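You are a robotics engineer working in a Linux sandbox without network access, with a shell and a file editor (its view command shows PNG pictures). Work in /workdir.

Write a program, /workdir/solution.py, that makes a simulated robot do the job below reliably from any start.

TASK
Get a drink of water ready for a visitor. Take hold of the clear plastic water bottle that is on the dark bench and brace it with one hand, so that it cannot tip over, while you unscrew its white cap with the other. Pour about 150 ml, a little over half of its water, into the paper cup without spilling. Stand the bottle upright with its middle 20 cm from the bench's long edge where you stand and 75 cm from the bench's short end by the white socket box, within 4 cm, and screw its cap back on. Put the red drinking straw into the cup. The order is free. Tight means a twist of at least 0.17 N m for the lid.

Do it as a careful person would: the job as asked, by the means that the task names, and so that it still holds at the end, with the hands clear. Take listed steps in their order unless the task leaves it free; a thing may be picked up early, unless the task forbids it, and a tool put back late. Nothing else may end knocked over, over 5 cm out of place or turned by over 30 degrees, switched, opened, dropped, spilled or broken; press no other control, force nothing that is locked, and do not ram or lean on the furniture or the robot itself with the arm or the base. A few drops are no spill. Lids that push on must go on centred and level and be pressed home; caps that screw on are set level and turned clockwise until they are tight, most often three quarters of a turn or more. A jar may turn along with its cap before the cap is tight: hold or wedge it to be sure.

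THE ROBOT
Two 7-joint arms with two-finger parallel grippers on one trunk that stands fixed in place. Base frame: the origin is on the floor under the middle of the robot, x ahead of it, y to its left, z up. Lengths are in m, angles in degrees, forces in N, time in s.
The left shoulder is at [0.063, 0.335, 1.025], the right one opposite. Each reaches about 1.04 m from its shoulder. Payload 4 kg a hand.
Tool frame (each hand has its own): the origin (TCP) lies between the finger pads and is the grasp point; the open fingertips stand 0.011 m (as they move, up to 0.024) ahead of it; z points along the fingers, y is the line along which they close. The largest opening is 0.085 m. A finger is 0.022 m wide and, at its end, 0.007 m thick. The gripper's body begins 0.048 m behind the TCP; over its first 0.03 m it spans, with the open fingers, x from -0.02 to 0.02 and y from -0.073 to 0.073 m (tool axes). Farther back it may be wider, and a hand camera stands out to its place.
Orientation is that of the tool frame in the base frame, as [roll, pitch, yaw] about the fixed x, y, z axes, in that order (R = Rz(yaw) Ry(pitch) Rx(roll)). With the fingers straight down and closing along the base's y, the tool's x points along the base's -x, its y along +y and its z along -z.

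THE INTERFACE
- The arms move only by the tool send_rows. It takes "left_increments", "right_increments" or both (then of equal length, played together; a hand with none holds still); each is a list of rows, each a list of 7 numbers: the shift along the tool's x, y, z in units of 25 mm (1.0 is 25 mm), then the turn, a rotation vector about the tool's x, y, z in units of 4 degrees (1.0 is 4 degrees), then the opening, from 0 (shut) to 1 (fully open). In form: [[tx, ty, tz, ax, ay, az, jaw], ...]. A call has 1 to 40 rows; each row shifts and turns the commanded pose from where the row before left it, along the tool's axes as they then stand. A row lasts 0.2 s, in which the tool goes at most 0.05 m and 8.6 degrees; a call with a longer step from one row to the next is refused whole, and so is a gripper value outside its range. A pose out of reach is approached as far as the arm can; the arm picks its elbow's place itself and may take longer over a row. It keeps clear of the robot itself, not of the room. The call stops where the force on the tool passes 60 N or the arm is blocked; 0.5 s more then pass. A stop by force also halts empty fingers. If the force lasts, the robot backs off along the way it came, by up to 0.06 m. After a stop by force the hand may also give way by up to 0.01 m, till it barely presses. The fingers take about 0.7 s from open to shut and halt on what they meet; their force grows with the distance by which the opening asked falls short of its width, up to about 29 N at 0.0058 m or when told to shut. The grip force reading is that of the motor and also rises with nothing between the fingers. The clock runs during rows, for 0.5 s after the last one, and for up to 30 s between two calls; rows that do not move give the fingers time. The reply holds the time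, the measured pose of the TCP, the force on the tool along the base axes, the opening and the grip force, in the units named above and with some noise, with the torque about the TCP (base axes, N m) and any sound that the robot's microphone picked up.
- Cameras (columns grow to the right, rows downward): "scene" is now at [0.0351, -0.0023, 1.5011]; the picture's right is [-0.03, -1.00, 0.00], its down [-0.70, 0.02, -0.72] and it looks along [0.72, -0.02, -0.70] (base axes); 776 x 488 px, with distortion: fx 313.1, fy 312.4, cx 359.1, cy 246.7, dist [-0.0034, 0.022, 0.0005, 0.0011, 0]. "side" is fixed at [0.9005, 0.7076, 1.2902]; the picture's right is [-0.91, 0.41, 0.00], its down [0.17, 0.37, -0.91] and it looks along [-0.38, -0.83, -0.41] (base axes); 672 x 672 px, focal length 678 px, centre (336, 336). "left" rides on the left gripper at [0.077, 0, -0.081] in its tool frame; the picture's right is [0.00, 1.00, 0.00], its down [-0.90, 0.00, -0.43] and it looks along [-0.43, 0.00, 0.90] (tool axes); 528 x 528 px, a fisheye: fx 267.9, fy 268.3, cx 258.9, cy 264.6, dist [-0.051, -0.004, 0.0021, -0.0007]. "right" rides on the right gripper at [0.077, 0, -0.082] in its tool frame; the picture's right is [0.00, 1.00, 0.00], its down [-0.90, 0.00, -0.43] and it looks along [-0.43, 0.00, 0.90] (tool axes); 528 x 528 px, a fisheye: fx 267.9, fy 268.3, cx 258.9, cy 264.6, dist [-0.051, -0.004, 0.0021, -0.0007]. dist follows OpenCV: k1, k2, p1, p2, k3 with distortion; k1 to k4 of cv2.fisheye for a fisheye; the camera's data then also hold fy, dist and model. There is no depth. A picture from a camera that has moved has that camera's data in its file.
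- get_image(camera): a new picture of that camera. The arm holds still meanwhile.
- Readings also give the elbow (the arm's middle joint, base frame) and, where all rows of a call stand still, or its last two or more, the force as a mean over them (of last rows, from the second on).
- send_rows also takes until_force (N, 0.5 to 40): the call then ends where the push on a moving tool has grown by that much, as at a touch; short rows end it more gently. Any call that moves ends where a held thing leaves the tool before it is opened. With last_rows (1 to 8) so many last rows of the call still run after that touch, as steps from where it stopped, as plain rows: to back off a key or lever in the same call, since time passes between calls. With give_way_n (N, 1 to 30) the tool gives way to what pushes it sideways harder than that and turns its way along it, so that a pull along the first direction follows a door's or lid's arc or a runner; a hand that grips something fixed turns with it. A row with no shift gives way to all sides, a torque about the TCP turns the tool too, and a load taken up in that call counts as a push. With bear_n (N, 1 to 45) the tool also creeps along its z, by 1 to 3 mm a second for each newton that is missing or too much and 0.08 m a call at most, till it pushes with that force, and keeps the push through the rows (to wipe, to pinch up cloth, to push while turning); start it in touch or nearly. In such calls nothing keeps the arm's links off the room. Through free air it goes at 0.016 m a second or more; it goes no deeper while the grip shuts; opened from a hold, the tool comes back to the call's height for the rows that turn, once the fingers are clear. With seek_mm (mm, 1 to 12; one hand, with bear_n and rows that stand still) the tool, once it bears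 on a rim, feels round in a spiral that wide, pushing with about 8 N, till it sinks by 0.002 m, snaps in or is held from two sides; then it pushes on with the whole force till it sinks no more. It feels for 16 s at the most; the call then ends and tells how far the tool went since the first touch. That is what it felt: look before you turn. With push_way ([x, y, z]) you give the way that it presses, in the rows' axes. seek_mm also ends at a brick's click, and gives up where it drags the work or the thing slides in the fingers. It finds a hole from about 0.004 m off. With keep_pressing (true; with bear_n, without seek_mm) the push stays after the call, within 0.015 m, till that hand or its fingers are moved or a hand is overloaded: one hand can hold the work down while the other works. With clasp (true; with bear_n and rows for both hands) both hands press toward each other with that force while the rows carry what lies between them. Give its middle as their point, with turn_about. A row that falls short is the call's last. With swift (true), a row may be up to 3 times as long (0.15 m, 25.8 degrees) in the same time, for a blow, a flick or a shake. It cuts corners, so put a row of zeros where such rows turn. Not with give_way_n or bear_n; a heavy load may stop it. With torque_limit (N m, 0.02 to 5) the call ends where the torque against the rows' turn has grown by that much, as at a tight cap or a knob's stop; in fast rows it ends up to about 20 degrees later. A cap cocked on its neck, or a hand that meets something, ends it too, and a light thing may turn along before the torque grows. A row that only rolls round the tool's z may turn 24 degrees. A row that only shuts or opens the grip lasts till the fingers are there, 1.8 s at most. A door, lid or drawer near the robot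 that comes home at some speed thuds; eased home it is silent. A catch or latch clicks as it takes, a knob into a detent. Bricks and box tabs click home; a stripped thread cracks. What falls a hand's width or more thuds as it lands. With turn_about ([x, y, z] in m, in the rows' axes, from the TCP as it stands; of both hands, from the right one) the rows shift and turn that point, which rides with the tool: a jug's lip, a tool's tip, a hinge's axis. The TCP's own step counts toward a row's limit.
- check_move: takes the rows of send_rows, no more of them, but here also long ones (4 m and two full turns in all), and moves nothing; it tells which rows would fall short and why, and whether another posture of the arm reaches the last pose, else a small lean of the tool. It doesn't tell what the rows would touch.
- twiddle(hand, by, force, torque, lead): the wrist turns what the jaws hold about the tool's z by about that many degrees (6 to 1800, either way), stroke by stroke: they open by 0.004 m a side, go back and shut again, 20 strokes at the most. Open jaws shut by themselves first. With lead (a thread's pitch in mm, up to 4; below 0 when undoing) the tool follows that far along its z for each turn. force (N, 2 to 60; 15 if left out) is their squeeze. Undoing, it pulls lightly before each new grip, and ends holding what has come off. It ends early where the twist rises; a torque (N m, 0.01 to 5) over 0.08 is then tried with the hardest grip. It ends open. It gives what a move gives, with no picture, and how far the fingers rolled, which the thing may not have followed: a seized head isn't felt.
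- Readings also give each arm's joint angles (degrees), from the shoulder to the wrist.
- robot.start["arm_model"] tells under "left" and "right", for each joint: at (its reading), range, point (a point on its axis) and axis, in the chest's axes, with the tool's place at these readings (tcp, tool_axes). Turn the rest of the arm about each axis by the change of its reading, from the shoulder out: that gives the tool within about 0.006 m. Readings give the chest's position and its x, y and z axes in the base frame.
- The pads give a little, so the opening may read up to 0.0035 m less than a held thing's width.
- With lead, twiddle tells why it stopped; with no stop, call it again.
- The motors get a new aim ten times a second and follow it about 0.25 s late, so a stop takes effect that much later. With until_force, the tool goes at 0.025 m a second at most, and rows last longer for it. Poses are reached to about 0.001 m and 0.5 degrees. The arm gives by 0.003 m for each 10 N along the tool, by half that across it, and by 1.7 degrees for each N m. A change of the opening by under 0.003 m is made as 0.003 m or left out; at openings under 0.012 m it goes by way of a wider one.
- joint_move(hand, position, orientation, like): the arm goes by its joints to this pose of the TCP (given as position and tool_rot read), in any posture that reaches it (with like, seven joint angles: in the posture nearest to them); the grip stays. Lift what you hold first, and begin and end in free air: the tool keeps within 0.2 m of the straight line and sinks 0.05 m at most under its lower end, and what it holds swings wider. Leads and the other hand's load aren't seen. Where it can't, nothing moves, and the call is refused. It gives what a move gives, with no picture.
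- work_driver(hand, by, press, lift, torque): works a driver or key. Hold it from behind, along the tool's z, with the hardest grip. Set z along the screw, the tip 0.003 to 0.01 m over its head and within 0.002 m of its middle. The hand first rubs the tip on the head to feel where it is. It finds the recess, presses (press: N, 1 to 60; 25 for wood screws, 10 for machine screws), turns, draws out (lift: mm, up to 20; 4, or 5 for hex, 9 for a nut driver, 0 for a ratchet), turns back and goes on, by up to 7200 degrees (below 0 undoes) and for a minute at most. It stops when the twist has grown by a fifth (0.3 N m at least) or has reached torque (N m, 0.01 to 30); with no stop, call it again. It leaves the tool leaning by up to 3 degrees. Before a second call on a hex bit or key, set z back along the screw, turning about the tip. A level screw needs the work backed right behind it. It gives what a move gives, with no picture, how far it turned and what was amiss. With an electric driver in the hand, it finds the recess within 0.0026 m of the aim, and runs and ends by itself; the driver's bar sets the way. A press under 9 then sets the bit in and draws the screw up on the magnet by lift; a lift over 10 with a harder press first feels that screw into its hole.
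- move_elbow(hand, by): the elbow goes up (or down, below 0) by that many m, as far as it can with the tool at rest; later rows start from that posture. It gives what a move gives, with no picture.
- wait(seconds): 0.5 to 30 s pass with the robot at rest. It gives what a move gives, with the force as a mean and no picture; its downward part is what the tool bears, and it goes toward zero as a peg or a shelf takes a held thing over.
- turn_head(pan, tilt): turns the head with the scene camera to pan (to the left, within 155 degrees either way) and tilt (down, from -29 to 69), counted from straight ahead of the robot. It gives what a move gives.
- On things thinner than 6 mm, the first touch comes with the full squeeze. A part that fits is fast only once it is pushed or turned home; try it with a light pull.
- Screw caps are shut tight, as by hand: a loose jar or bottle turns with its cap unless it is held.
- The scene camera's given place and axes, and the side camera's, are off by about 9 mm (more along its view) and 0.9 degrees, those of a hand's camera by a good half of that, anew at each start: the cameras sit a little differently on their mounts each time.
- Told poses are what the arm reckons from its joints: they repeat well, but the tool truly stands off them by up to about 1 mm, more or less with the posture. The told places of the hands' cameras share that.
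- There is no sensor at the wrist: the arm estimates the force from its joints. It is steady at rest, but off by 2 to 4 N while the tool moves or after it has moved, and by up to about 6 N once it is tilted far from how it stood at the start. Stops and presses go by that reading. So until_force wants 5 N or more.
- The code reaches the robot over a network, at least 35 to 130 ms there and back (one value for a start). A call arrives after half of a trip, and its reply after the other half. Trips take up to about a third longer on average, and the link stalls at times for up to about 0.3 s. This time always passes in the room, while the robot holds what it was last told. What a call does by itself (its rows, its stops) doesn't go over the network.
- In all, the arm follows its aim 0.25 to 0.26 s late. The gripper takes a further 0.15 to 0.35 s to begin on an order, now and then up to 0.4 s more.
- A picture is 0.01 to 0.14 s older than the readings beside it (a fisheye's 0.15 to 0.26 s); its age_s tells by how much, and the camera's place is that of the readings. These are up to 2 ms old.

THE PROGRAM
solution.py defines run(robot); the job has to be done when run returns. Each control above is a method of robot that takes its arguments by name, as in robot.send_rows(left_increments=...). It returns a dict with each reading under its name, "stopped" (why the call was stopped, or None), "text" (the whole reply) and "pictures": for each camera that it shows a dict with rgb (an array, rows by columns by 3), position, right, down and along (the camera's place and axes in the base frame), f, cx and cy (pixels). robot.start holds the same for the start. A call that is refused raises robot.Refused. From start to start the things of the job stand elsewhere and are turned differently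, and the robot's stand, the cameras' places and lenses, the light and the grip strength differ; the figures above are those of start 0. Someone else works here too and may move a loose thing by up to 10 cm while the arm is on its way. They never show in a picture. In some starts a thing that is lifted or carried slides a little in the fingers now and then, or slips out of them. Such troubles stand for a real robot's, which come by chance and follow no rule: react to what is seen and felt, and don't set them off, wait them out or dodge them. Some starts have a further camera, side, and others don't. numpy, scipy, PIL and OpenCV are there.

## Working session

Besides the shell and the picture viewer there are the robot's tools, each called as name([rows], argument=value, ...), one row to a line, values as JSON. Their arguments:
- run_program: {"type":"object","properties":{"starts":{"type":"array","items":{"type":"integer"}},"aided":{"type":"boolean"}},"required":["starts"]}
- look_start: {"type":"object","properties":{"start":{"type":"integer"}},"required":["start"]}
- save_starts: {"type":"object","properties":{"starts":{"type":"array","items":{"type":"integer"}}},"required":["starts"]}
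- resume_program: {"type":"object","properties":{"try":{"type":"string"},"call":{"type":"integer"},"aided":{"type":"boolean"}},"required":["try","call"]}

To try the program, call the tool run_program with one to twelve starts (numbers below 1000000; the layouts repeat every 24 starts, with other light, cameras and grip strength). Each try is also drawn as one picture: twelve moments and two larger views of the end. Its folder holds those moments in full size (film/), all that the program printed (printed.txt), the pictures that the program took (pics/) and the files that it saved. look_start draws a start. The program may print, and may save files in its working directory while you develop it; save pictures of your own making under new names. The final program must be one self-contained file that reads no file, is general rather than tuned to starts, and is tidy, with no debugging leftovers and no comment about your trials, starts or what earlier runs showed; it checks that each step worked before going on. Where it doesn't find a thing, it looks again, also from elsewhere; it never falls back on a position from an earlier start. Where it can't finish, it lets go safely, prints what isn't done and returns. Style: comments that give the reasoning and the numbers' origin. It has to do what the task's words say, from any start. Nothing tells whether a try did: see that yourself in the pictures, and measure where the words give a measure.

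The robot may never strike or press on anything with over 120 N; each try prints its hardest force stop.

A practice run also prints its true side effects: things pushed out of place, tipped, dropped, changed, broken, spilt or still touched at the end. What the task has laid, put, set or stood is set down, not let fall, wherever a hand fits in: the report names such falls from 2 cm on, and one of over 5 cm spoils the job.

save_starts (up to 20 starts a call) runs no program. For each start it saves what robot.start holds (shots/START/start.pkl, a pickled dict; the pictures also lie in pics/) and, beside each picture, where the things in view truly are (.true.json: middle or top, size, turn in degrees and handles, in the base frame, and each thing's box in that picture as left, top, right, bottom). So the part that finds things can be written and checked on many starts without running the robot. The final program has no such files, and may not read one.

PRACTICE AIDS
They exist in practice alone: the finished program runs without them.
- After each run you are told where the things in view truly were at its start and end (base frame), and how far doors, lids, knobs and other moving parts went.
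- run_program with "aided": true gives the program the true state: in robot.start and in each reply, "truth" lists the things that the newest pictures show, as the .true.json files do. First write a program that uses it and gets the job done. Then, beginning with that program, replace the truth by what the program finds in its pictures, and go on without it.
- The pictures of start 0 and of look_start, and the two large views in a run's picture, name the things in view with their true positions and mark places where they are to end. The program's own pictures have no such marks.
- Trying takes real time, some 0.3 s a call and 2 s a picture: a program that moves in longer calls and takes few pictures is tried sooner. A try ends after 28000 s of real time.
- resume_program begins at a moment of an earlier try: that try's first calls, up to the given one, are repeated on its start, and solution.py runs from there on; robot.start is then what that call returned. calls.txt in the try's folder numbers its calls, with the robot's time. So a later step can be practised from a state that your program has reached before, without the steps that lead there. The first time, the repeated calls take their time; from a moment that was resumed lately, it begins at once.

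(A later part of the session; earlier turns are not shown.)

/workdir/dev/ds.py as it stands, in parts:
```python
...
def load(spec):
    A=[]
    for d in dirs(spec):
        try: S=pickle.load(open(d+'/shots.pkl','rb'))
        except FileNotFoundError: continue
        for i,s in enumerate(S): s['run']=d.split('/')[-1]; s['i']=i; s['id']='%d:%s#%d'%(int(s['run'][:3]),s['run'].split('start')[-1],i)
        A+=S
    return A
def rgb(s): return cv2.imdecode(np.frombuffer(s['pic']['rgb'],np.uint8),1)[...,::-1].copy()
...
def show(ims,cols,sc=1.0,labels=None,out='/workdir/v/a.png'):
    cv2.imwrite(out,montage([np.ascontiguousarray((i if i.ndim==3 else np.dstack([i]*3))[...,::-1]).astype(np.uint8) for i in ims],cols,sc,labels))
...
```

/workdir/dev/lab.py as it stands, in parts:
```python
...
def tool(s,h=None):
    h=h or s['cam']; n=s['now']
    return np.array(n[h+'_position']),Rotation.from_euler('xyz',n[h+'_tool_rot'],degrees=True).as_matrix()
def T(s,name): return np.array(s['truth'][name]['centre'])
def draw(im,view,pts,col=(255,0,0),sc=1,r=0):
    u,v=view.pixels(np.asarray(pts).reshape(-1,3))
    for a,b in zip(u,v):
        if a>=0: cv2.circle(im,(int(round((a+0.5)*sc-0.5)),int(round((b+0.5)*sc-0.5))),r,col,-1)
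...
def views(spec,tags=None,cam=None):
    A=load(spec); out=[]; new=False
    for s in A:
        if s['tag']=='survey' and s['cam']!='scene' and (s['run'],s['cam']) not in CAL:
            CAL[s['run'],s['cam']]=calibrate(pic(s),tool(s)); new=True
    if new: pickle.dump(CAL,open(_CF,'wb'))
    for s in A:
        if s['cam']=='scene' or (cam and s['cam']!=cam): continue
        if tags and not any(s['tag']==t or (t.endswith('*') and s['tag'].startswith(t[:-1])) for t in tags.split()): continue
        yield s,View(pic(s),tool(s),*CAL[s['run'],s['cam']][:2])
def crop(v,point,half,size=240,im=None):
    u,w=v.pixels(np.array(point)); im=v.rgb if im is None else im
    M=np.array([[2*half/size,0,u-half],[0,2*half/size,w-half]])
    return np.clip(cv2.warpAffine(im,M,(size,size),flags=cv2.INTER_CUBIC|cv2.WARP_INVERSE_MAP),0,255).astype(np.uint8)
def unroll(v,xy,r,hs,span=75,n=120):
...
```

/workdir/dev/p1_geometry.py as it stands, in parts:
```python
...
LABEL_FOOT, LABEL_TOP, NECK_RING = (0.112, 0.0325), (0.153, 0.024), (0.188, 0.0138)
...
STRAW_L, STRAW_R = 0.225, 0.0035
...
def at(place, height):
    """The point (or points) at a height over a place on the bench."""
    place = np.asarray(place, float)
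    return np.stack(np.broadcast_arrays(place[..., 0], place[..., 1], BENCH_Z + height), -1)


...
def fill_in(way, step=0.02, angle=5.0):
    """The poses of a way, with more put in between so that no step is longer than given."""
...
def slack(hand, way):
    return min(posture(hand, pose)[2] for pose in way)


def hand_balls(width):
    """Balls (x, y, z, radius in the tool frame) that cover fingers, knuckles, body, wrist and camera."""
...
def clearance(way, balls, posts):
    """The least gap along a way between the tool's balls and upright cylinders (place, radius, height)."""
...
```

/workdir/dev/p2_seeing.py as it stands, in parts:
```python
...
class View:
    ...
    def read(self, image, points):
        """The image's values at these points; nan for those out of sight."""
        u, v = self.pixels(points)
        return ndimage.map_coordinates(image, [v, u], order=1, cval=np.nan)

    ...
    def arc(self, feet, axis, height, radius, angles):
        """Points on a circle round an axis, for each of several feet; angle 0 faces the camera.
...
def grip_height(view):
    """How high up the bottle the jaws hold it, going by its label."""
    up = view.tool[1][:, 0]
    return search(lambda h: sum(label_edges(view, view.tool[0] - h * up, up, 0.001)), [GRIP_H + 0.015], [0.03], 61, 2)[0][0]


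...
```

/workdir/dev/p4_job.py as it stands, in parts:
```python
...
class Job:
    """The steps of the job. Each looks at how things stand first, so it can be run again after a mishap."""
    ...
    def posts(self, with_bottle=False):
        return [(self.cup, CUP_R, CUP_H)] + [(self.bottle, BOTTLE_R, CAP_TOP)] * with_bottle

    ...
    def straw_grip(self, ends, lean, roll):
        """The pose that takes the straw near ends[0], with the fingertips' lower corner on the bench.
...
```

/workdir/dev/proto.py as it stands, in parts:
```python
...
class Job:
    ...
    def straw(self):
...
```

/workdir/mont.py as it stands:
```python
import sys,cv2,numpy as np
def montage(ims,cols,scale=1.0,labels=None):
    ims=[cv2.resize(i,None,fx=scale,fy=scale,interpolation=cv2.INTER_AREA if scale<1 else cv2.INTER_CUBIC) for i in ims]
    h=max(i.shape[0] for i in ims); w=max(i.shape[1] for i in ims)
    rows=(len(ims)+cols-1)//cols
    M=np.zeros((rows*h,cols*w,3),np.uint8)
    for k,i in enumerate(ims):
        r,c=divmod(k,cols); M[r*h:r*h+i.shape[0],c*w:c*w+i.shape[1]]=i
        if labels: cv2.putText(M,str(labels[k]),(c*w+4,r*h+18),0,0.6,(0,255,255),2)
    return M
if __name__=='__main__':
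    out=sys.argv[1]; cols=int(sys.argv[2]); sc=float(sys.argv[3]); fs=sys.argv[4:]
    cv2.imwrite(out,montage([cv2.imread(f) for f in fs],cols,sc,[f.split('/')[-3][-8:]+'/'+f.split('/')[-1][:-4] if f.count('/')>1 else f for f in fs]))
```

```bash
        spots = [np.array([x, y]) for x in self.edge + np.linspace(0.05, FREE_DEPTH - 0.02, 7)
                 for y in near[1] + np.linspace(-0.3, 0.3, 25)]
        for spot in sorted([near[:2]] + spots, key=lambda spot: apart(spot, near)):
            pose = [(at(spot, GRIP_H), aim(radial('right', spot)))]
            if (0.04 < spot[0] - self.edge < FREE_DEPTH and min(apart(spot, point) for point in line) > BOTTLE_R + 0.012
                    and clearance(pose, hand_balls(FULL_OPEN), self.posts()) > 0.03 and slack('right', pose) > -0.005):
                return spot
        raise Failure('there is no free place for the bottle')

    def put_bottle_by(self):
        """Stand the held bottle at the nearest free place, whatever its hold is like."""
        if not self.standing:
            spot = self.free_spot(self.rig.pose('right')[0])
            self.carry(spot, radial('right', spot), check=False)
        self.set_down()

    def brace_bottle(self):
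        """Stand the bottle where both hands can work on it, and hold it there.

        Pointing down over the cap, the left hand reaches to x = 0.71 straight before its shoulder, and
        the right hand, level, just gets there too. The bottle is let go and taken anew, so that it
        stands plumb even if it has turned in the fingers.
        """
        self.take_bottle()
        station = self.free_spot(np.array([max(min(self.edge + 0.07, 0.706), self.edge + 0.042), 0.36]))
        if not self.standing or apart(self.bottle, station) > 0.02:
            self.carry(station, radial('right', station))
            self.set_down()
            self.close_on_bottle()

    # ---- the cap

    def sight_top(self, score, height):
        """The middle of the cap or neck, seen from two opposite sides so that the camera's error cancels."""
        rig, fits, views = self.rig, [], []
        rig.move('left', (at(self.bottle - (0.06, 0), CAP_TOP + 0.06), aim(0, 90)))
        for yaw in (-89, 89):
            rig.move('left', (at(self.bottle, CAP_TOP + 0.035) - 0.035 * heading(yaw), aim(yaw, 90)), angle=8)
            views.append(rig.look('left'))
            fits.append(find_top(views[-1], score, height, self.bottle))
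        (a, b), qualities = zip(*fits)
        rig.move('left', (at(self.bottle, CAP_TOP + 0.033), aim(0, 90)), angle=8)
        if min(qualities) < 0.3 or apart(a, b) > 0.012:
            raise Failure("the bottle's top can't be made out")
        return (a + b) / 2, views

    def twist_off(self):
        """Undo the cap that lies between the left fingers, and lift it clear of the neck."""
        rig = self.rig
        # The thread's pitch is 3 mm; the cap comes off within two turns, and the twiddle then ends by itself.
        reply = rig.call('twiddle', hand='left', by=-900, force=20, torque=1.0, lead=-3)
        held = abs(rig.width('left') - 2 * CAP_R) < 0.004 and rig.squeeze('left') > 5
        rig.opening['left'], self.in_hand['left'] = (0.0, 'cap') if held else (0.05, None)
        if not held:
            raise Failure(f'the cap did not come off ({reply["stopped"]})')
        p, R = rig.pose('left')
        rig.move('left', (at(p, CAP_TOP + 0.033), R), step=0.006)

    def park_left(self):
        """Take the left hand from over the bottle to beside it, unwinding its wrist on the way."""
        rig = self.rig
        p, R = rig.pose('left')
        over = at(p, max(p[2] - BENCH_Z, CAP_TOP + 0.035))
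        rig.move('left', (over, R), step=0.01)
        rig.move('left', (over + (-0.02, 0.08, 0), aim(bearing(R[:, 0]) / 2, 90)), (over + (-0.02, 0.1, 0), aim(0, 90)), angle=8)

    def feel_cap(self):
        if self.rig.width('left') < 2 * CAP_R - 0.008:
            self.in_hand['left'] = None
            raise Failure('the cap has left the hand')

    def open_bottle(self):
        rig = self.rig
        self.brace_bottle()
        if self.in_hand['left'] != 'cap':
            rig.opening['left'] = 0.05
            cap, _ = self.sight_top(cap_score, CAP_TOP)
            rig.move('left', (at(cap, CAP_TOP + 0.03), aim(0, 90)), (at(cap, CAP_TOP + CAP_DEPTH), aim(0, 90)), step=0.008)
            self.twist_off()
        self.park_left()
        self.feel_cap()

    def close_bottle(self):
        rig = self.rig
        self.brace_bottle()
        self.feel_cap()
        neck, views = self.sight_top(ring_score, NECK_RING[0])
        self.feel_cap()
        # The cap was taken centred; the fit of it in the hand is good to 3 mm, so only a clear shift counts.
        aside = np.mean([held_cap(view)[0] for view in views])
        if abs(aside) > 0.005:
            neck = neck - (aside, 0)
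        rig.move('left', (at(neck, CAP_TOP + 0.03), aim(0, 90)), step=0.008)
        rig.lower('left', CAP_TOP + CAP_DEPTH - 0.004, force=5)
        rolled = 0
        for _ in range(2):
            # 0.3 N m leaves a margin over the 0.17 that counts as tight.
            reply = rig.call('twiddle', hand='left', by=720, force=20, torque=0.3, lead=3)
            rolled += reply['fingers rolled']
            if reply['stopped']:
                break
        rig.opening['left'], self.in_hand['left'] = 0.05, None
        if 'twist' not in str(reply['stopped']) or rolled < 150:     # a cocked cap jams within a few degrees
            self.twist_off()
            raise Failure(f'the cap did not go on properly ({reply["stopped"]})')
        self.park_left()
        rig.move('left', LOOKOUTS['left'][0])

    # ---- pouring

    def pour_yaw(self):
        """The way the hand points to pour; it rolls about this line, and the bottle's mouth swings to its right."""
        return max(5, radial('right', self.cup) + 8)

    def pour_pose(self, tilt):
        """The pose with the bottle tilted so far, its mouth on the way in to the middle of the cup and as low
        as can be: 8 mm over the lip where the bottle reaches over the cup, and its foot off the bench."""
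        yaw, angle = self.pour_yaw(), np.radians(tilt)
        # Late in the tilt the hand also turns about the bottle's axis, so that its wrist rises clear of the bench.
        R = turn(heading(yaw), tilt) @ aim(yaw) @ turn([1, 0, 0], -np.interp(tilt, (45, 75), (0, 25)))
        short = np.interp(tilt, (0, 45, 70), (0.16, 0.05, -0.002))
        down = np.linspace(-BOTTLE_H, 0, 60)
        radius = np.interp(down + BOTTLE_H, *BOTTLE_PROFILE.T)
        along = down * np.sin(angle) + radius * np.cos(angle) - short
        under = down * np.cos(angle) - radius * np.sin(angle)
        floor = np.where(along > -CUP_R - 0.012, CUP_H + 0.008, CARRY_H)
        mouth = at(self.cup, (floor - under).max()) - short * heading(yaw - 90)
        return mouth - (BOTTLE_H - GRIP_H - self.slide) * R[:, 0], R

    def tilt(self, start, end, angle=2.0):
        """Tilt the bottle along the way of pour_pose, by that angle a row."""
        tilts = np.linspace(start, end, int(abs(end - start) / 5) + 2)[1:]
        self.rig.move('right', *map(self.pour_pose, tilts), step=0.01, angle=angle)

    def come_to_cup(self):
        """Bring the upright bottle beside the cup in two stages, each turned so as to see the cup past it."""
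        stages = [(0.08, 25), (0.0, 20)]
        for _ in range(6):
            gap, aside = stages[0]
            planned, yaw = self.cup, self.pour_yaw()
            self.carry(self.pour_pose(0)[0] + gap * heading(yaw + 90), yaw - aside)
            # A slide also tips the bottle in the fingers: past 8 mm, its mouth would stray too far.
            cup = self.sight(find_cup, self.check_hold(0.008), self.cup)
            self.cup = self.hunt('cup', lambda views: self.pick_out(find_cup, views)) if cup is None else cup
            if cup is not None and apart(cup, planned) < 0.03:
                stages.pop(0)
                if not stages:
                    return
        raise Failure("the cup can't be seen from beside it")

    def gauge_cup(self):
        """At 75 degrees nothing runs yet and the camera looks into the cup: the cup's exact place and content."""
        view = self.check_hold()
        foot, quality = fit_lip(view, find_cup(view, self.cup, (0.02, 0.02))[0])
        if quality < 0.35:
            raise Failure('the cup is not under the bottle')
        self.cup = foot[:2]
        return foot, water_in_cup(view, foot, 2 * POUR_ML)

    def pour(self):
        """Tilt by small steps, reading the cup's water line after each.

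        Once the water runs, each degree brings about 20 ml, of which some 8 ml are still to come when
        the line is read. The bottle is then tilted back and the line read at rest; if need be, more follows.
        """
        rig = self.rig
        self.take_bottle()
        self.come_to_cup()
        rig.move('right', self.pour_pose(0), step=0.012, angle=3)
        try:
            self.tilt(0, 75, angle=3)
            foot, ml = self.gauge_cup()
            tilt = 78
            for _ in range(3):
                ml = ml or 0
                if ml > POUR_ML - 14:
                    return
                reached, most = 75, ml + 30
                while ml < POUR_ML - 14 and tilt < 99:      # by 99 degrees the bottle is nearly empty
                    step = float(np.clip((POUR_ML - 8 - ml) / 22, 0.5, 2))
                    tilt, most = tilt + step, most + 35 * step
                    self.tilt(reached, tilt, angle=0.7 if reached > 75 else 1.5)
                    reached = tilt
                    seen = water_in_cup(rig.look('right', settle=2), foot, most)
                    self.feel_bottle()
                    if seen:
                        ml, most = seen, seen + 30
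                    elif ml or tilt > 91:                   # water must be in the cup by now, but it isn't seen
                        break
                self.tilt(reached, 75)
                rig.call('wait', seconds=1)
                foot, ml = self.gauge_cup()
                if ml is None:
                    raise Failure('no water shows in the cup')
            if ml < POUR_ML - 25:
                raise Failure(f'only {ml:.0f} ml came out')
        finally:
            self.tilt(float(np.degrees(np.arccos(np.clip(rig.pose('right')[1][2, 0], -1, 1)))), 0, angle=3)

    def stand_bottle(self):
        rig = self.rig
        goal = np.array([self.edge + FROM_EDGE, self.end + FROM_END])
        self.take_bottle()
        self.carry(goal, radial('right', goal))
        self.set_down()
        self.back_off()
        self.bottle = self.sight(find_bottle, rig.look('right'), goal)
        if self.bottle is None or apart(self.bottle, goal) > 0.02:
            raise Failure('the bottle does not stand at its place')

    # ---- the straw

    def plan_insertion(self, hand, tip, along):
        """Merit and poses over and in the cup, for a straw with this tip and direction in the tool frame."""
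        straight, plans = radial(hand, self.cup), []
        plumb = np.degrees(np.arctan2(along[2], -along[0]))     # the dip at which the straw hangs straight down
        for yaw, slant in itertools.product(straight + np.array([0, -15, 15]), (-20, -10, 0, 10, 20, 25)):
            R = aim(yaw, plumb - slant)
            # The tip ends 7 mm over the cup's floor, and off its middle so that a slanted straw clears the lip.
            inside = at(self.cup, CUP_FLOOR + 0.007) + 0.0008 * slant * heading(yaw) - R @ tip, R
            over = inside[0] - 0.145 * R @ along, R
            way = fill_in([over, inside], 0.04)
            room, spare = clearance(way, hand_balls(0.025), self.posts(True)), slack(hand, way)
            if room > 0.005 and spare > 0:
                merit = min(room, 0.025) + min(spare, 0.02) - 1e-4 * (abs(slant) + abs(yaw - straight))
                plans.append((merit, over, inside))
        return max(plans, key=lambda plan: plan[0], default=None)

    def straw_grip(self, ends, lean, roll):
        """The pose that takes the straw near ends[0], with the fingertips' lower corner on the bench.

        The fingers lean toward the far end, so that the straw later hangs down from a hand that is
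        nearly level. With the jaws nearly shut the fingertips stand 0.0235 m ahead of the TCP.
        """
        along = unit(ends[1] - ends[0])
        R = turn(along, roll) @ aim(bearing(-along), 90 + lean)
        return at(ends[0] + (STRAW_L - STRAW_TIP) * along, 0) - R @ (0.011, 0, 0.0235), R

    def plan_straw(self):
        """The hand, the straw's ends (the upper one first) and the lean and roll that suit both pick and cup."""
        plans = []
        for hand, ends, lean, roll in itertools.product(SHOULDER, (self.straw, self.straw[::-1]), (15, 25), (0, 6, -6, 12, -12)):
            p, R = self.straw_grip(ends, lean, roll)
            way = fill_in([(p + (-0.04, 0, 0.07), R), (p, R)], 0.03)
            room, spare = clearance(way, hand_balls(0.025), self.posts(True)), slack(hand, way)
            if room > 0.008 and spare > 0:
                insertion = self.plan_insertion(hand, R.T @ (ends[1] - p), R.T @ unit(ends[1] - ends[0]))
                if insertion:
                    merit = insertion[0] + min(room, 0.025) + min(spare, 0.02) - 4e-4 * abs(roll) - 2e-4 * lean
                    plans.append((merit + 0.005 * (hand == 'left'), hand, ends, lean, roll))
        if not plans:
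            raise Failure('neither hand can bring the straw to the cup')
        return max(plans, key=lambda plan: plan[0])[1:]

    def pinch_straw(self, hand):
        """Take the straw that lies between the fingers. It is a thin tube: the jaws close only just
        under its 7 mm, and with the fingertips a hair off the bench, where they would stick and jerk."""
        rig = self.rig
        rig.lower(hand, rig.pose(hand)[0][2] - BENCH_Z - 0.018)
        rig.shift(hand, 0.0015 * UP)
        for opening in (0.0058, 0.0055, 0.0052):     # the jaws land up to 1 mm off what is asked
            rig.grip(hand, opening)
            if rig.squeeze(hand) > 0.9:
                self.in_hand[hand] = 'straw'
                return
            rig.grip(hand, 0.014)
        raise Failure('the fingers did not get the straw')

    def put_straw(self):
        rig = self.rig
        views = [rig.look('left')]
        self.straw = self.straw_on_bench(views[0])
        if self.straw is None:
            self.straw = self.hunt('straw', lambda views: next((ends for ends in map(self.straw_on_bench, views) if ends is not None), None))
        hand, ends, lean, roll = self.plan_straw()
        other, = set(SHOULDER) - {hand}
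        rig.move(other, WATCH[other])
        cup = self.sight(find_cup, rig.look(other), self.cup)
        if cup is None:
            self.cup = self.hunt('cup', lambda views: self.pick_out(find_cup, views))
            raise Failure('the cup was not where it had been')
        self.cup = cup

        p, R = self.straw_grip(ends, lean, roll)
        high = p + (-0.12, 0, 0.3), R
        rig.travel(hand, high)
        rig.grip(hand, 0.025)
        for offset in ((-0.04, 0, 0.07), (0, 0, 0.012)):
            # From close by the fingers hide the far end; the near one and the direction are what counts.
            seen = self.straw_on_bench(rig.look(hand), least=0.12)
            if seen is not None:
                seen = seen if (seen[1] - seen[0]) @ (ends[1] - ends[0]) > 0 else seen[::-1]
            if seen is None or apart(seen[0], ends[0]) > 0.03:
                raise Failure('the straw was not where it had been')
            ends = np.array([seen[0], seen[0] + STRAW_L * unit(seen[1] - seen[0])])
            p, R = self.straw_grip(ends, lean, roll)
            rig.move(hand, (p + offset, R), step=0.02)
        self.pinch_straw(hand)
        p, R = rig.pose(hand)
        tip, along = R.T @ (ends[1] - p), R.T @ unit(ends[1] - ends[0])
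        rig.shift(hand, (-0.02, 0, 0.03), step=0.01)
        rig.move(hand, high)

        for _ in range(3):
            plan = self.plan_insertion(hand, tip, along)
            if plan is None:
                raise Failure('the straw has turned too far in the fingers')
            _, over, inside = plan
            rig.move(hand, over)
            rig.raise_elbow(hand)
            # The straw can only turn and slide in the plane of the pads, so one view from the side places it.
            view, (p, R) = rig.look(other), rig.pose(hand)
            seen = find_straw(view, p, R.T[[0, 2]], (0.24, 0.24), 0.08)
            if seen is None:
                raise Failure('the straw is not in the hand')
            upper, lower = sorted((seen - p) @ R, key=lambda end: end @ along)
            cup = self.sight(find_cup, view, self.cup)
            settled = np.linalg.norm(lower - tip) < 0.015 and cup is not None and apart(cup, self.cup) < 0.015
            tip, along, self.cup = lower, unit(lower - upper), self.cup if cup is None else cup
            if settled:
                break
        else:
            raise Failure("the straw's tip can't be brought over the cup")
        _, over, inside = self.plan_insertion(hand, tip, along) or plan
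        rig.move(hand, over, inside, step=0.015)
        rig.grip(hand, 0.04)
        self.in_hand[hand] = None
        rig.shift(hand, 0.02 * UP - 0.07 * inside[1][:, 2])
        rig.shift(hand, 0.1 * UP - 0.03 * inside[1][:, 2], step=0.025)

        view = rig.look(other)
        across = unit(np.cross(UP, at(self.cup, 0) - view.origin))
        seen = find_straw(view, at(self.cup, 0.16), (UP, across), (0.12, 0.15), 0.05)
        if seen is None or apart(min(seen, key=lambda end: end[2]), self.cup) > CUP_R:
            raise Failure('the straw does not stand in the cup')

    # ---- mishaps

    def recover(self):
        """After a failed step: the bottle standing and held afresh or left alone, the left hand out of the way."""
        rig = self.rig
        for hand in SHOULDER:
            if self.in_hand[hand] == 'straw':
                self.lay_down(hand)
        p, R = rig.pose('left')
        if R[2, 2] < -0.99 and apart(p, rig.pose('right')[0]) < 0.08:
            self.park_left()
        if self.in_hand['right'] == 'bottle':
            self.put_bottle_by()
            self.close_on_bottle()
        elif rig.pose('right')[0][2] < BENCH_Z + 0.2 and abs(rig.pose('right')[1][2, 2]) < 0.6:
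            rig.grip('right', FULL_OPEN)
            self.back_off()

    def lay_down(self, hand):
        raise Failure('todo')

    def let_go(self):
        """Give up safely: set down what the hands hold, and take them clear."""
        if self.in_hand['right'] == 'bottle':
            self.put_bottle_by()
            self.back_off()


def run(robot):
    job = Job(robot)
    steps = [(job.survey, 'finding the things'), (job.open_bottle, 'opening the bottle'),
             (job.pour, 'pouring the water'), (job.close_bottle, 'screwing the cap back on'),
             (job.stand_bottle, 'standing the bottle at its place'), (job.put_straw, 'putting the straw in the cup')]
    for k, (step, name) in enumerate(steps):
        for attempt in range(5):
            try:
                if attempt:
                    job.recover()
                step()
                break
            except Failure as why:
                print(f'While {name}: {why}.')
        else:
            try:
                job.let_go()
            except Failure as why:
                print(f'While letting go: {why}.')
            print('Not done: ' + ', '.join(name for _, name in steps[k:]) + '.')
            return
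    print('The drink is ready.')
EOF
cat > dev/log2.py <<'EOF'


# ---- development only
import pickle, inspect, traceback
np.set_printoptions(precision=4, suppress=True, linewidth=200)
SHOTS = []; LOGF = open('log.txt', 'w'); TRUTH = {}; NCALL = [0]
def note(*a): print(*a, file=LOGF, flush=True)
def where():
    names = [f.function for f in inspect.stack(0)[2:]]
    return '<'.join(n for n in names if hasattr(Job, n) and not n.startswith('_'))
_call = Rig.call
def call(self, name, **arguments):
    NCALL[0] += 1
    try: reply = _call(self, name, **arguments)
    except Failure as e:
        note('   REFUSED', e); raise
    tag = where()
    if name == 'get_image':
        cam = arguments['camera']; fresh = {}
        for t in reply.get('truth', []):
            if t['name'] in ('water bottle', 'paper cup', 'lid', 'drinking straw', 'demo bench'):
                if t['name'] == 'water bottle' and t['centre'][1] < -0.55: continue
                TRUTH[t['name']] = fresh[t['name']] = t
        pic = dict(reply['pictures'][cam]); pic['rgb'] = cv2.imencode('.png', pic['rgb'][..., ::-1])[1].tobytes()
        SHOTS.append(dict(tag=tag, cam=cam, pic=pic, truth=dict(TRUTH), fresh=list(fresh), now={k: v for k, v in self.now.items() if k not in ('pictures', 'truth', 'text')}))
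        note('%3d pic' % NCALL[0], len(SHOTS) - 1, cam, tag, ' '.join('%s%s/%s' % (k[-3:], v['centre'], v['tilt']) for k, v in fresh.items() if 'centre' in v))
    elif name != 'wait':
        hand = arguments.get('hand') or ('left' if 'left_increments' in arguments else 'right')
        extra = [l for l in reply['text'].split('\n') if not l.startswith(('t:', 'left_', 'right_', 'chest', 'head', 'left joints', 'right joints'))]
        note('%3d' % NCALL[0], '%.1f' % reply['t'], name[:5], hand[0], tag.split('<')[0], reply[hand + '_position'], 'q', [round(q) for q in reply[hand + '_joint angles']], 'F', reply[hand + '_contact_force'], 'w', reply[hand + '_grip_width'], reply[hand + '_grasp_force'], ' | '.join(extra)[:200])
    return reply
Rig.call = call
def traced(f):
    def g(*a, **k):
        r = f(*a, **k)
        note('      >', f.__name__, str(r).replace('\n', ' ').replace('array', '').replace('np.float64', '')[:150]); return r
    g.__name__ = f.__name__
    return g
_seen = dict(SEEN)
for _n in 'calibrate find_border find_bottle grip_height find_top held_cap find_cup fit_lip water_in_cup find_straw'.split():
    _f = globals()[_n]; globals()[_n] = traced(_f)
    if _f in _seen: SEEN[globals()[_n]] = _seen[_f]
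_run = run
def run(robot):
    try: _run(robot)
    except Exception:
        note(traceback.format_exc()); raise
    finally: pickle.dump(SHOTS, open('shots.pkl', 'wb'))
EOF
cat > build.sh <<'EOF'
#!/bin/bash
# build.sh [dev|final] [extra files]
cd /workdir; cat dev/p1_geometry.py dev/p2_seeing.py dev/p3_rig.py dev/p4_job.py > dev/final.py
cp dev/final.py solution.py
if [ "$1" != final ]; then cat dev/log2.py >> solution.py; fi
shift; for f in "$@"; do cat $f >> solution.py; done
python3 -c "import ast;ast.parse(open('solution.py').read())" && wc -l solution.py
EOF
chmod +x build.sh; ./build.sh dev
sed -i "s#^exec(open('/workdir/dev/core.py').read())#exec(open('/workdir/dev/final.py').read())#; /see0.py/d" dev/lab.py; rm dev/cal.pkl
cat > dev/t25.py <<'EOF'
exec(open('/workdir/dev/lab.py').read())
class Rb: start={}
for run,G in itertools.groupby(views('8,9,14','survey'),key=lambda x:x[0]['run']):
    (s,l),(s2,r)=G; j=Job(Rb); t=time.time()
    top=s['truth']['demo bench']['top']
    j.edge=find_border(l,(0.7,l.origin[1]),heading(0),0.5); j.end=find_border(r,(j.edge+0.17,-0.6),heading(90),0.28)
    j.bottle=j.pick_out(find_bottle,[l,r]); j.cup=j.pick_out(find_cup,[l,r]); j.straw=j.straw_on_bench(l)
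    t1=time.time()-t; j.plan_grasp(); t2=time.time()-t
    b=j.bottle; j.bottle=np.array([j.edge+0.2,j.end+0.75]); ps=j.plan_straw(); t3=time.time()-t
    st=j.free_spot(np.array([max(min(j.edge+0.07,0.706),j.edge+0.042),0.36]))
    print(run[-9:],'%.0f %.0f'%(1000*(j.edge-top[0]+0.37),1000*(j.end-top[1]+0.68)),np.round(1000*(b-T(s2,'water bottle')[:2])),np.round(1000*(j.cup-T(s2,'paper cup')[:2])),np.round(1000*(j.straw.mean(0)-T(s2,'drinking straw'))[:2]),st,ps[0],ps[2:],'%.1f %.1f %.1f'%(t1,t2,t3))
EOF
python3 dev/t25.py
```

```text
1150 solution.py
08_start1 -13 -6 [-3.  1.] [-3.  1.] [0. 7.] [0.706 0.36 ] left (25, 0) 1.5 1.6 1.8
09_start2 -10 -8 [-0.  2.] [1. 1.] [0. 2.] [0.6804 0.36  ] left (15, -6) 1.4 1.5 1.7
09_start3 -9 -12 [9. 1.] [ 4. -1.] [ 3. -1.] [0.706 0.36 ] left (25, 0) 1.4 1.5 1.6
09_start4 -13 -12 [0. 5.] [ 0. -1.] [-1.  5.] [0.6768 0.36  ] left (15, 0) 1.5 1.6 1.8
09_start5 -11 -6 [-2.  6.] [2. 2.] [-2. -2.] [0.6788 0.36  ] left (15, 0) 1.6 1.7 1.9
09_start6 -11 -12 [5. 2.] [5. 1.] [ 1. -1.] [0.706 0.36 ] left (25, 0) 1.5 1.6 1.8
09_start7 -8 -6 [-4.  4.] [-3.  4.] [ 8. -6.] [0.706 0.36 ] left (25, 6) 1.6 1.7 1.8
09_start8 -13 -8 [0. 2.] [2. 2.] [-1. -1.] [0.6768 0.36  ] left (25, 0) 1.4 1.5 1.6
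09_start9 -8 -13 [-1. -0.] [ 1. -1.] [ 4. -0.] [0.706 0.36 ] left (25, 0) 1.6 1.7 1.8
14_start7 -7 -6 [-4.  4.] [-3.  4.] [ 9. -6.] [0.706 0.36 ] left (25, 12) 1.5 1.6 1.7
4_start10 -12 -8 [3. 3.] [4. 0.] [-0. -3.] [0.706 0.36 ] left (15, 12) 1.5 1.6 1.7
4_start11 -13 -8 [0. 3.] [1. 1.] [-1. -1.] [0.6768 0.36  ] left (15, -6) 1.5 1.6 1.9
4_start12 -11 -9 [ 4. -0.] [-1. -1.] [ 2. -1.] [0.706 0.36 ] left (25, 6) 1.7 1.8 2.0
4_start13 -12 -12 [-0.  3.] [ 2. -1.] [-1.  5.] [0.706 0.36 ] left (25, 0) 2.0 2.1 2.2
4_start14 -11 -19 [-3. -4.] [-2. -5.] [-2. -9.] [0.706 0.36 ] left (25, 0) 1.7 1.8 1.9
4_start15 -14 -10 [-3. -3.] [-2.  0.] [-3. -0.] [0.6765 0.36  ] left (25, 0) 1.5 1.6 1.8
4_start16 -11 -5 [ 2. -3.] [1. 2.] [ 0. -2.] [0.706 0.36 ] left (25, 6) 1.5 1.6 1.7
```

```bash
cd /workdir && grep -h "straw plan" runs/014_*/log.txt runs/009_*/printed.txt runs/009_*/log.txt 2>/dev/null | sed 's/np.float64//g' | cut -c1-140 | head -16; cat > dev/t26.py <<'EOF'
exec(open('/workdir/dev/lab.py').read())
class Rb: start={}
for edge in (0.61,0.66):
  for dx in (0,0.005):
    j=Job(Rb); j.edge=edge; j.end=-0.6; j.bottle=np.array([edge+0.2+dx,0.15+dx]); j.cup=np.array([0.8,-0.3]); j.straw=at(np.array([[edge+0.1,0.137+0.1125],[edge+0.1,0.137-0.1125]]),STRAW_R)
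    out=[]
    for lean,roll in itertools.product((15,25,35),(0,-6,6)):
        p,R=j.straw_grip(j.straw,lean,roll); way=fill_in([(p+(-0.04,0,0.07),R),(p,R)],0.03)
        out.append('%d/%d: %.0f %.0f'%(lean,roll,1000*clearance(way,hand_balls(0.025),j.posts(True)),1000*slack('left',way)))
    print(edge,dx,' | '.join(out))
EOF
python3 dev/t26.py
```

```text
straw plan ('left', -1, 25, 0, (-43.01949545007446), 10, (0.024450785397879433), (0.04648755897875789), (0.028412850280855717), (0.070808508
straw plan ('left', -1, 25, 0, (-45.70731936854426), 0, (0.025113450343937187), (0.05158119739957778), (0.0781308840015047), (0.086721083474
straw plan ('left', -1, 25, 0, (-42.83642356471701), 0, (0.024450785397879433), (0.05158119739957778), (0.028412850280855717), (0.0854927969
straw plan ('left', -1, 25, 0, (-36.66899282115172), 0, (0.02370151690632643), (0.05158119739957778), (0.028412850280855717), (0.09040446168
straw plan ('left', -1, 25, 0, (-38.17725074062408), 0, (0.02586199362226451), (0.05158119739957778), (0.02594293001141501), (0.041136169518
straw plan ('left', -1, 25, 0, (-43.60693578818159), 0, (0.024450785397879433), (0.05158119739957778), (0.027335215220820164), (0.0453696650
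straw plan ('left', -1, 25, 0, (-37.29771573373378), 10, (0.024370517577228086), (0.04648755897875789), (0.02594293001141501), (0.0287626126
straw plan ('left', 1, 15, -6, (-37.9716037610504), 0, (0.055482676856354225), (0.048386511109909214), (0.03189365614057538), (0.10001230571
straw plan ('left', -1, 25, 0, (-43.36594522372384), 0, (0.02370151690632643), (0.05158119739957778), (0.027335215220820164), (0.08576020792
straw plan ('left', 1, 15, 0, (-40.54100447485428), 0, (0.048807157077936335), (0.048386511109909214), (0.022225313176138073), (0.1082358861
straw plan ('left', 1, 15, 0, (-46.44022308035524), 0, (0.0502002676021046), (0.048386511109909214), (0.022225313176138073), (0.118366008892
straw plan ('left', -1, 25, 0, (-33.465379346355284), 10, (0.024450785397879433), (0.04648755897875789), (0.028412850280855717), (0.08322575
straw plan ('left', 1, 15, 6, (-37.29771573373378), 10, (0.04373150027067993), (0.04349049078232581), (0.038476054667500925), (0.03604514244
straw plan ('left', -1, 25, 0, (-32.54726671592966), 0, (0.023039687394002632), (0.05158119739957778), (0.0781308840015047), (0.075567321814
straw plan ('left', -1, 25, 0, (-27.96288759002243), 0, (0.02314726915443712), (0.05158119739957778), (0.027335215220820164), (0.05161653276
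0.61 0 15/0: 15 73 | 15/-6: 9 40 | 15/6: 21 106 | 25/0: 25 78 | 25/-6: 21 46 | 25/6: 30 110 | 35/0: 35 79 | 35/-6: 32 50 | 35/6: 40 108
0.61 0.005 15/0: 15 73 | 15/-6: 9 40 | 15/6: 22 106 | 25/0: 24 78 | 25/-6: 19 46 | 25/6: 30 110 | 35/0: 34 79 | 35/-6: 30 50 | 35/6: 39 108
0.66 0 15/0: 15 23 | 15/-6: 9 -10 | 15/6: 21 57 | 25/0: 25 28 | 25/-6: 21 -3 | 25/6: 30 60 | 35/0: 35 30 | 35/-6: 32 1 | 35/6: 40 59
0.66 0.005 15/0: 15 23 | 15/-6: 9 -10 | 15/6: 22 57 | 25/0: 24 28 | 25/-6: 19 -3 | 25/6: 30 60 | 35/0: 34 30 | 35/-6: 30 1 | 35/6: 39 59
```

```bash
cd /workdir && python3 - <<'EOF'
s=open('dev/p4_job.py').read()
s=s.replace("(self.straw, self.straw[::-1]), (15, 25), (0, 6, -6, 12, -12)):","(self.straw, self.straw[::-1]), (25, 35), (0, 6, -6)):")
s=s.replace("insertion[0] + min(room, 0.025) + min(spare, 0.02) - 4e-4 * abs(roll) - 2e-4 * lean","insertion[0] + min(room, 0.02) + min(spare, 0.02) - 2e-3 * abs(roll) - 5e-4 * lean")
open('dev/p4_job.py','w').write(s)
EOF
./build.sh dev; python3 dev/t25.py | cut -c1-90 | tail -9; wc -l dev/p?_*.py
```

```text
1150 solution.py
09_start9 -8 -13 [-1. -0.] [ 1. -1.] [ 4. -0.] [0.706 0.36 ] left (25, 0) 1.4 1.5 1.6
14_start7 -7 -6 [-4.  4.] [-3.  4.] [ 9. -6.] [0.706 0.36 ] left (25, 0) 1.4 1.5 1.6
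4_start10 -12 -8 [3. 3.] [4. 0.] [-0. -3.] [0.706 0.36 ] left (25, 0) 1.5 1.6 1.7
4_start11 -13 -8 [0. 3.] [1. 1.] [-1. -1.] [0.6768 0.36  ] left (25, 0) 1.4 1.5 1.7
4_start12 -11 -9 [ 4. -0.] [-1. -1.] [ 2. -1.] [0.706 0.36 ] left (25, 0) 1.4 1.5 1.6
4_start13 -12 -12 [-0.  3.] [ 2. -1.] [-1.  5.] [0.706 0.36 ] left (25, 0) 1.5 1.6 1.7
4_start14 -11 -19 [-3. -4.] [-2. -5.] [-2. -9.] [0.706 0.36 ] left (25, 0) 1.4 1.5 1.6
4_start15 -14 -10 [-3. -3.] [-2.  0.] [-3. -0.] [0.6765 0.36  ] left (25, 0) 1.5 1.6 1.6
4_start16 -11 -5 [ 2. -3.] [1. 2.] [ 0. -2.] [0.706 0.36 ] left (25, 0) 1.3 1.4 1.5
  163 dev/p1_geometry.py
  245 dev/p2_seeing.py
   90 dev/p3_rig.py
  604 dev/p4_job.py
 1102 total
```

run_program(starts=[17,8,11], aided=true)

```text
start 17: the program ran to its end; ended at 353 s after 190 calls; force stops 0; side effects: none; picture: runs/015_start17/film.png
truly, at the start (base frame, m): water bottle middle [0.868, -0.051, 0.89], turned -135.0 degrees; paper cup middle [0.7, -0.416, 0.846], turned -16.0 degrees; demo bench top [1.04, 0.04, 0.79], turned -90.0 degrees; drinking straw middle [0.76, 0.087, 0.793], turned 0.0 degrees
truly, at the end (base frame, m): water bottle middle [0.868, 0.105, 0.89], turned -137.0 degrees; paper cup middle [0.7, -0.416, 0.846], turned -16.0 degrees; demo bench top [1.04, 0.04, 0.79], turned -90.0 degrees; drinking straw middle [0.676, -0.395, 0.892], turned -130.0 degrees
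truly, parts that move: button slides from 0 (shut) to 2 (open) mm: -0 at the start, -0 to -0 on the way, -0 at the end; turntable plate turns from 0 (shut) to 360 (open) degrees: 0 at the start, 0 to 0 on the way, 0 at the end; kitchen scale tare button slides from 0 (shut) to 2 (open) mm: -0 at the start, -0 to -0 on the way, -0 at the end
The drink is ready.

start 8: the program ran to its end; ended at 336 s after 178 calls; force stops 0; side effects: straw is still touched; picture: runs/015_start8/film.png
truly, at the start (base frame, m): water bottle middle [0.637, 0.039, 0.89], turned 71.0 degrees; paper cup middle [0.693, -0.074, 0.846], turned 175.0 degrees; demo bench top [0.99, 0.09, 0.79], turned -90.0 degrees; drinking straw middle [0.71, 0.137, 0.793], turned 0.0 degrees; lid middle [0.637, 0.039, 0.988], turned 71.0 degrees
truly, at the end (base frame, m): water bottle middle [0.807, 0.154, 0.89], turned 113.0 degrees; paper cup middle [0.693, -0.074, 0.846], turned 175.0 degrees; demo bench top [0.99, 0.09, 0.79], turned -90.0 degrees; drinking straw middle [0.695, -0.068, 1.059], turned -122.0 degrees; lid middle [0.807, 0.154, 0.989], turned 22.0 degrees; hex key middle [0.92, -0.03, 0.792], turned -10.0 degrees; locating pin middle [0.948, 0.053, 0.845], turned -90.0 degrees; locating pin middle [0.948, 0.071, 0.845], turned -90.0 degrees; locating pin middle [0.948, 0.089, 0.845], turned -90.0 degrees; pin block middle [0.93, 0.08, 0.803], turned -90.0 degrees; locating pin middle [0.948, 0.107, 0.845], turned -90.0 degrees
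truly, parts that move: kitchen scale tare button slides from 0 (shut) to 2 (open) mm: -0 at the start, -0 to -0 on the way, -0 at the end
While screwing the cap back on: the bottle has slid in the fingers.
While putting the straw in the cup: the straw is not in the hand.
While putting the straw in the cup: todo.
While putting the straw in the cup: todo.
While putting the straw in the cup: todo.
While putting the straw in the cup: todo.
Not done: putting the straw in the cup.

start 11: the program ran to its end; ended at 332 s after 185 calls; force stops 0; side effects: none; picture: runs/015_start11/film.png
truly, at the start (base frame, m): water bottle middle [0.876, -0.149, 0.89], turned -96.0 degrees; paper cup middle [0.7, -0.326, 0.846], turned -15.0 degrees; demo bench top [0.99, 0.09, 0.79], turned -90.0 degrees; drinking straw middle [0.71, 0.137, 0.793], turned 0.0 degrees
truly, at the end (base frame, m): water bottle middle [0.808, 0.154, 0.89], turned -74.0 degrees; paper cup middle [0.7, -0.326, 0.846], turned -15.0 degrees; demo bench top [0.99, 0.09, 0.79], turned -90.0 degrees; drinking straw middle [0.669, -0.334, 0.892], turned -126.0 degrees
truly, parts that move: button slides from 0 (shut) to 2 (open) mm: -0 at the start, -0 to -0 on the way, -0 at the end; turntable plate turns from 0 (shut) to 360 (open) degrees: 0 at the start, 0 to 0 on the way, 0 at the end; kitchen scale tare button slides from 0 (shut) to 2 (open) mm: -0 at the start, -0 to -0 on the way, -0 at the end
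The drink is ready.
```

```bash
cd /workdir && python3 - <<'EOF'
import re
for st in (17,8,11):
    print('== ',st)
    for l in open('runs/015_start%d/log.txt'%st):
        if 'water_in_cup' in l or 'fit_lip' in l: print(l.strip()[2:70].replace('water_in_cup ','w '),end=' | ')
        if 'grip_height' in l: print('g%.0f'%(1000*float(l.split()[-1])),end=' ')
        if 'twidd' in l: print('\n',re.sub(r'q \[.*?\] ','',l.strip())[:190])
        if 'find_top' in l or 'held_cap' in l or 'REFUSED' in l: print(l.strip()[2:70],end=' | ')
    print()
EOF
tail -22 runs/015_start8/log.txt | cut -c1-220; python3 - <<'EOF'
import sys; sys.path.insert(0,'/workdir/dev')
from ds import *
S=load('15:8'); S2=load('15:17'); T=S[-2:]+S2[-3:-2]+S2[-1:]
show([rgb(s) for s in T],4,0.75,[s['id']+s['tag'] for s in T])
EOF
```

```text
==  17
g94 g94 g94 g94 g93 find_top (([0.707 , 0.3642]), np.float32(0.58400065)) | find_top (([0.7103, 0.36  ]), np.float32(0.5903513)) | 
 50 104.3 twidd l twist_off [0.7078, 0.3613, 1.0141] F [1.7, 0.0, -0.7] w 0.0312 32.6 fingers rolled: -350.0 | strokes: 3 | stopped: it has come off its thread and is still held
g93 g93 g93 g91 g93 g93 g93 g94 fit_lip (([ 0.6995, -0.4148,  0.7897]), np.float32(0.56241804)) | w None | w None | w None | w None | w None | w 43.79247626672213 | w 88.26380732965346 | w 126.9701087324668 | w 148.26943346438458 | g94 fit_lip (([ 0.6999, -0.4145,  0.7892]), np.float32(0.5430748)) | w 148.26943346438458 | g93 g93 g93 g93 g93 g87 find_top (([0.7071, 0.3642]), np.float32(0.5729972)) | find_top (([0.7099, 0.3601]), np.float32(0.48954377)) | held_cap [-0.0034  0.0099] | held_cap [-0.0021  0.0094] | 
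 142 275.1 twidd l close_bottle [0.7075, 0.3615, 1.008] F [0.7, -1.8, -1.4] w 0.0464 0.1 fingers rolled: 430.0 | strokes: 5 | stopped: the twist at the wrist rose to the torque asked for
g99 g99 g99 
==  8
g95 g95 g95 g95 g91 find_top (([0.6771, 0.3643]), np.float32(0.70085263)) | find_top (([0.6779, 0.3652]), np.float32(0.7113423)) | 
 50 108.5 twidd l twist_off [0.6783, 0.3644, 1.0129] F [0.1, 0.0, -0.1] w 0.0316 28.1 fingers rolled: -350.0 | strokes: 3 | stopped: it has come off its thread and is still held
g88 g89 g90 g89 g90 g90 fit_lip (([ 0.6921, -0.0746,  0.7902]), np.float32(0.54737544)) | w None | w None | w None | w None | w None | w 47.08103975632399 | w 84.70904498265556 | w 132.7082934642485 | w 146.3035588035506 | g89 fit_lip (([ 0.6917, -0.0743,  0.7907]), np.float32(0.51861554)) | w 152.2190431298457 | g92 g139 g91 g91 g94 find_top (([0.6786, 0.3649]), np.float32(0.5280431)) | find_top (([0.6788, 0.3645]), np.float32(0.5716568)) | held_cap [-0.0011  0.0111] | held_cap [-0.0004  0.0114] | 
 141 270.9 twidd l close_bottle [0.6792, 0.364, 1.0041] F [-0.9, -0.3, -0.2] w 0.0477 0.0 fingers rolled: 260.0 | strokes: 4 | stopped: the twist at the wrist rose to the torque asked for
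g94 g93 
==  11
g93 g94 g93 g93 g94 g93 g91 find_top (([0.6772, 0.3642]), np.float32(0.66084546)) | find_top (([0.6785, 0.3628]), np.float32(0.76614004)) | 
 56 107.9 twidd l twist_off [0.6782, 0.3618, 1.0127] F [-0.5, -0.6, -0.2] w 0.0313 30.6 fingers rolled: -350.0 | strokes: 3 | stopped: it has come off its thread and is still held
g91 g91 g90 g90 g91 g91 g91 fit_lip (([ 0.6983, -0.3254,  0.7908]), np.float32(0.6192691)) | w None | w None | w None | w None | w None | w 53.723601438953686 | w 91.84122049999351 | w 132.7082934642485 | w 148.26943346438458 | g89 fit_lip (([ 0.6987, -0.3248,  0.7912]), np.float32(0.5868015)) | w 154.20279611851998 | g97 g97 g97 g97 g89 find_top (([0.6789, 0.3659]), np.float32(0.5400727)) | find_top (([0.6797, 0.3634]), np.float32(0.5756486)) | held_cap [-0.0033  0.0126] | held_cap [-0.0019  0.0125] | 
 142 259.6 twidd l close_bottle [0.6793, 0.3645, 1.0055] F [-0.9, -1.9, 0.2] w 0.0465 0.1 fingers rolled: 251.0 | strokes: 4 | stopped: the twist at the wrist rose to the torque asked for
g89 g89 
      > find_bottle (([0.8073, 0.154 ]), np.float32(0.7929365))
159 pic 41 left put_straw tle[0.807, 0.154, 0.89]/0 cup[0.693, -0.074, 0.846]/0 raw[0.71, 0.137, 0.793]/90 lid[0.807, 0.154, 0.989]/0
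      > find_straw [[0.7088 0.25   0.7935]  [0.7099 0.02   0.7935]]
160 304.0 send_ r put_straw [0.5007, -0.5507, 1.1492] q [-36, 17, 34, 110, 99, -85, -57] F [-2.4, 0.4, -0.3] w 0.0853 0.1 
162 pic 42 right put_straw tle[0.807, 0.154, 0.89]/0 cup[0.693, -0.074, 0.846]/0 raw[0.71, 0.137, 0.793]/90 lid[0.807, 0.154, 0.989]/0
      > find_cup (([ 0.696 , -0.0665]), np.float32(0.64982283))
163 312.2 joint l put_straw [0.5893, 0.1898, 1.1162] q [2, 31, 2, 57, -26, 92, -91] F [0.8, -0.1, 1.0] w 0.0505 0.0 
164 313.4 send_ l put_straw [0.5892, 0.1903, 1.1163] q [2, 31, 2, 58, -26, 91, -92] F [0.1, -0.7, 0.4] w 0.0257 0.0 
166 pic 43 left put_straw tle[0.807, 0.154, 0.89]/0 cup[0.693, -0.074, 0.846]/0 raw[0.71, 0.137, 0.793]/90 lid[0.807, 0.154, 0.989]/0
      > find_straw [[0.7095 0.252  0.7935]  [0.7108 0.024  0.7935]]
167 317.9 send_ l put_straw [0.67, 0.1913, 0.8859] q [0, 50, -1, 64, -27, 68, -80] F [0.8, -0.5, 0.8] w 0.0257 0.0 
169 pic 44 left put_straw tle[0.807, 0.154, 0.89]/0 cup[0.693, -0.074, 0.846]/0 raw[0.71, 0.137, 0.793]/90 lid[0.807, 0.154, 0.989]/0
      > find_straw [[0.709  0.252  0.7935]  [0.7108 0.058  0.7935]]
170 320.5 send_ l put_straw [0.7097, 0.1929, 0.8278] q [0, 60, 0, 55, -27, 68, -80] F [1.3, -0.6, 2.0] w 0.0257 0.1 
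171 322.7 send_ l pinch_straw [0.7099, 0.1935, 0.8159] q [0, 60, 0, 56, -27, 66, -80] F [-0.5, 0.1, 2.0] w 0.0251 0.2 stopped in row 7 (left hand): the force on the tool changed by as much as was asked; the commanded pos
172 323.5 send_ l pinch_straw [0.7099, 0.1931, 0.8172] q [0, 60, 0, 56, -27, 66, -80] F [-0.1, -0.6, 1.7] w 0.0257 0.1 
173 324.7 send_ l pinch_straw [0.7099, 0.1931, 0.8172] q [0, 60, 0, 56, -27, 66, -80] F [-0.1, -0.7, 1.6] w 0.0056 2.3 
174 326.1 send_ l put_straw [0.6893, 0.193, 0.8471] q [0, 55, 0, 61, -27, 66, -80] F [0.6, -0.4, 0.0] w 0.0056 2.0 
175 329.1 send_ l put_straw [0.5888, 0.1896, 1.1163] q [1, 30, 1, 58, -25, 91, -91] F [0.1, -1.5, 1.6] w 0.0056 2.2 
176 334.6 send_ l put_straw [0.6752, -0.0558, 1.1141] q [40, 25, 12, 96, 39, -6, -42] F [2.4, 1.4, 0.7] w 0.0056 1.9 
178 pic 45 right put_straw tle[0.807, 0.154, 0.89]/0 cup[0.693, -0.074, 0.846]/0 raw[0.695, -0.068, 1.059]/179 lid[0.807, 0.154, 0.989]/0
      > find_straw None
```

View /workdir/v/a.png

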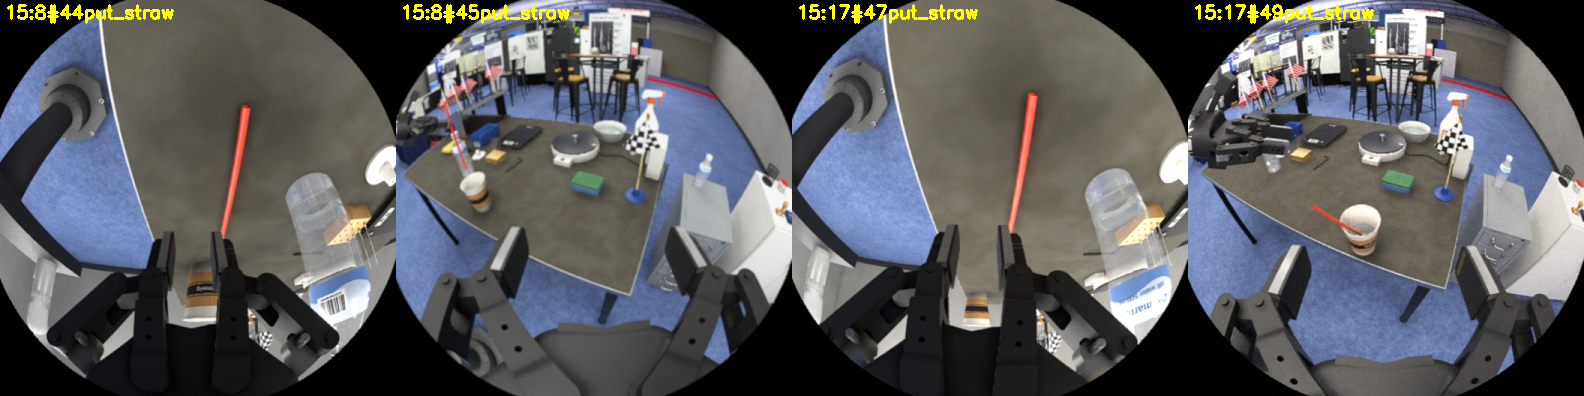

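```bash
cd /workdir && python3 - <<'EOF'
s=open('dev/lab.py').read()
s=s.replace("if s['tag']=='survey' and","if s['tag'].endswith('survey') and not s['tag'].startswith('straw') and")
s=s.replace("(t.endswith('*') and s['tag'].startswith(t[:-1]))","(t.endswith('*') and s['tag'].startswith(t[:-1])) or t in s['tag'].split('<')")
s=s.replace("np.clip(cv2.warpAffine","np.clip(cv2.warpAffine")
open('dev/lab.py','w').write(s)
EOF
cat > dev/t27.py <<'EOF'
exec(open('/workdir/dev/lab.py').read())
ims=[];lab=[]
for s,v in views('15','check_hold close_on_bottle','right'):
    if s['now']['right_grip_width']>0.07: continue
    p,R=tool(s); c=R.T@(T(s,'water bottle')-p); h=grip_height(v); true=0.1005-c[0]
    if abs(h-true)>0.0045:
        print(s['id'],s['tag'],'true %.0f got %.0f'%(1000*true,1000*h),s['truth']['water bottle']['tilt'])
        if len(ims)<8 and (not lab or abs(int(lab[-1].split('#')[1])-s['i'])>2):
            im=np.clip(v.rgb,0,255).astype(np.uint8); up=R[:,0]
            for hr in (LABEL_FOOT,LABEL_TOP): draw(im,v,v.arc((p-h*up)[None],up,*hr,np.linspace(-55,55,15))[0],r=1)
            ims.append(im[60:460,64:464]); lab.append(s['id'])
show(ims,4,0.9,lab)
EOF
python3 dev/t27.py
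```

```text
15:8#28 check_hold<gauge_cup<pour true 94 got 89 75
15:8#30 check_hold<carry<brace_bottle<close_bottle true 92 got 139 0
15:17#37 close_on_bottle<brace_bottle<close_bottle true 92 got 87 0
```

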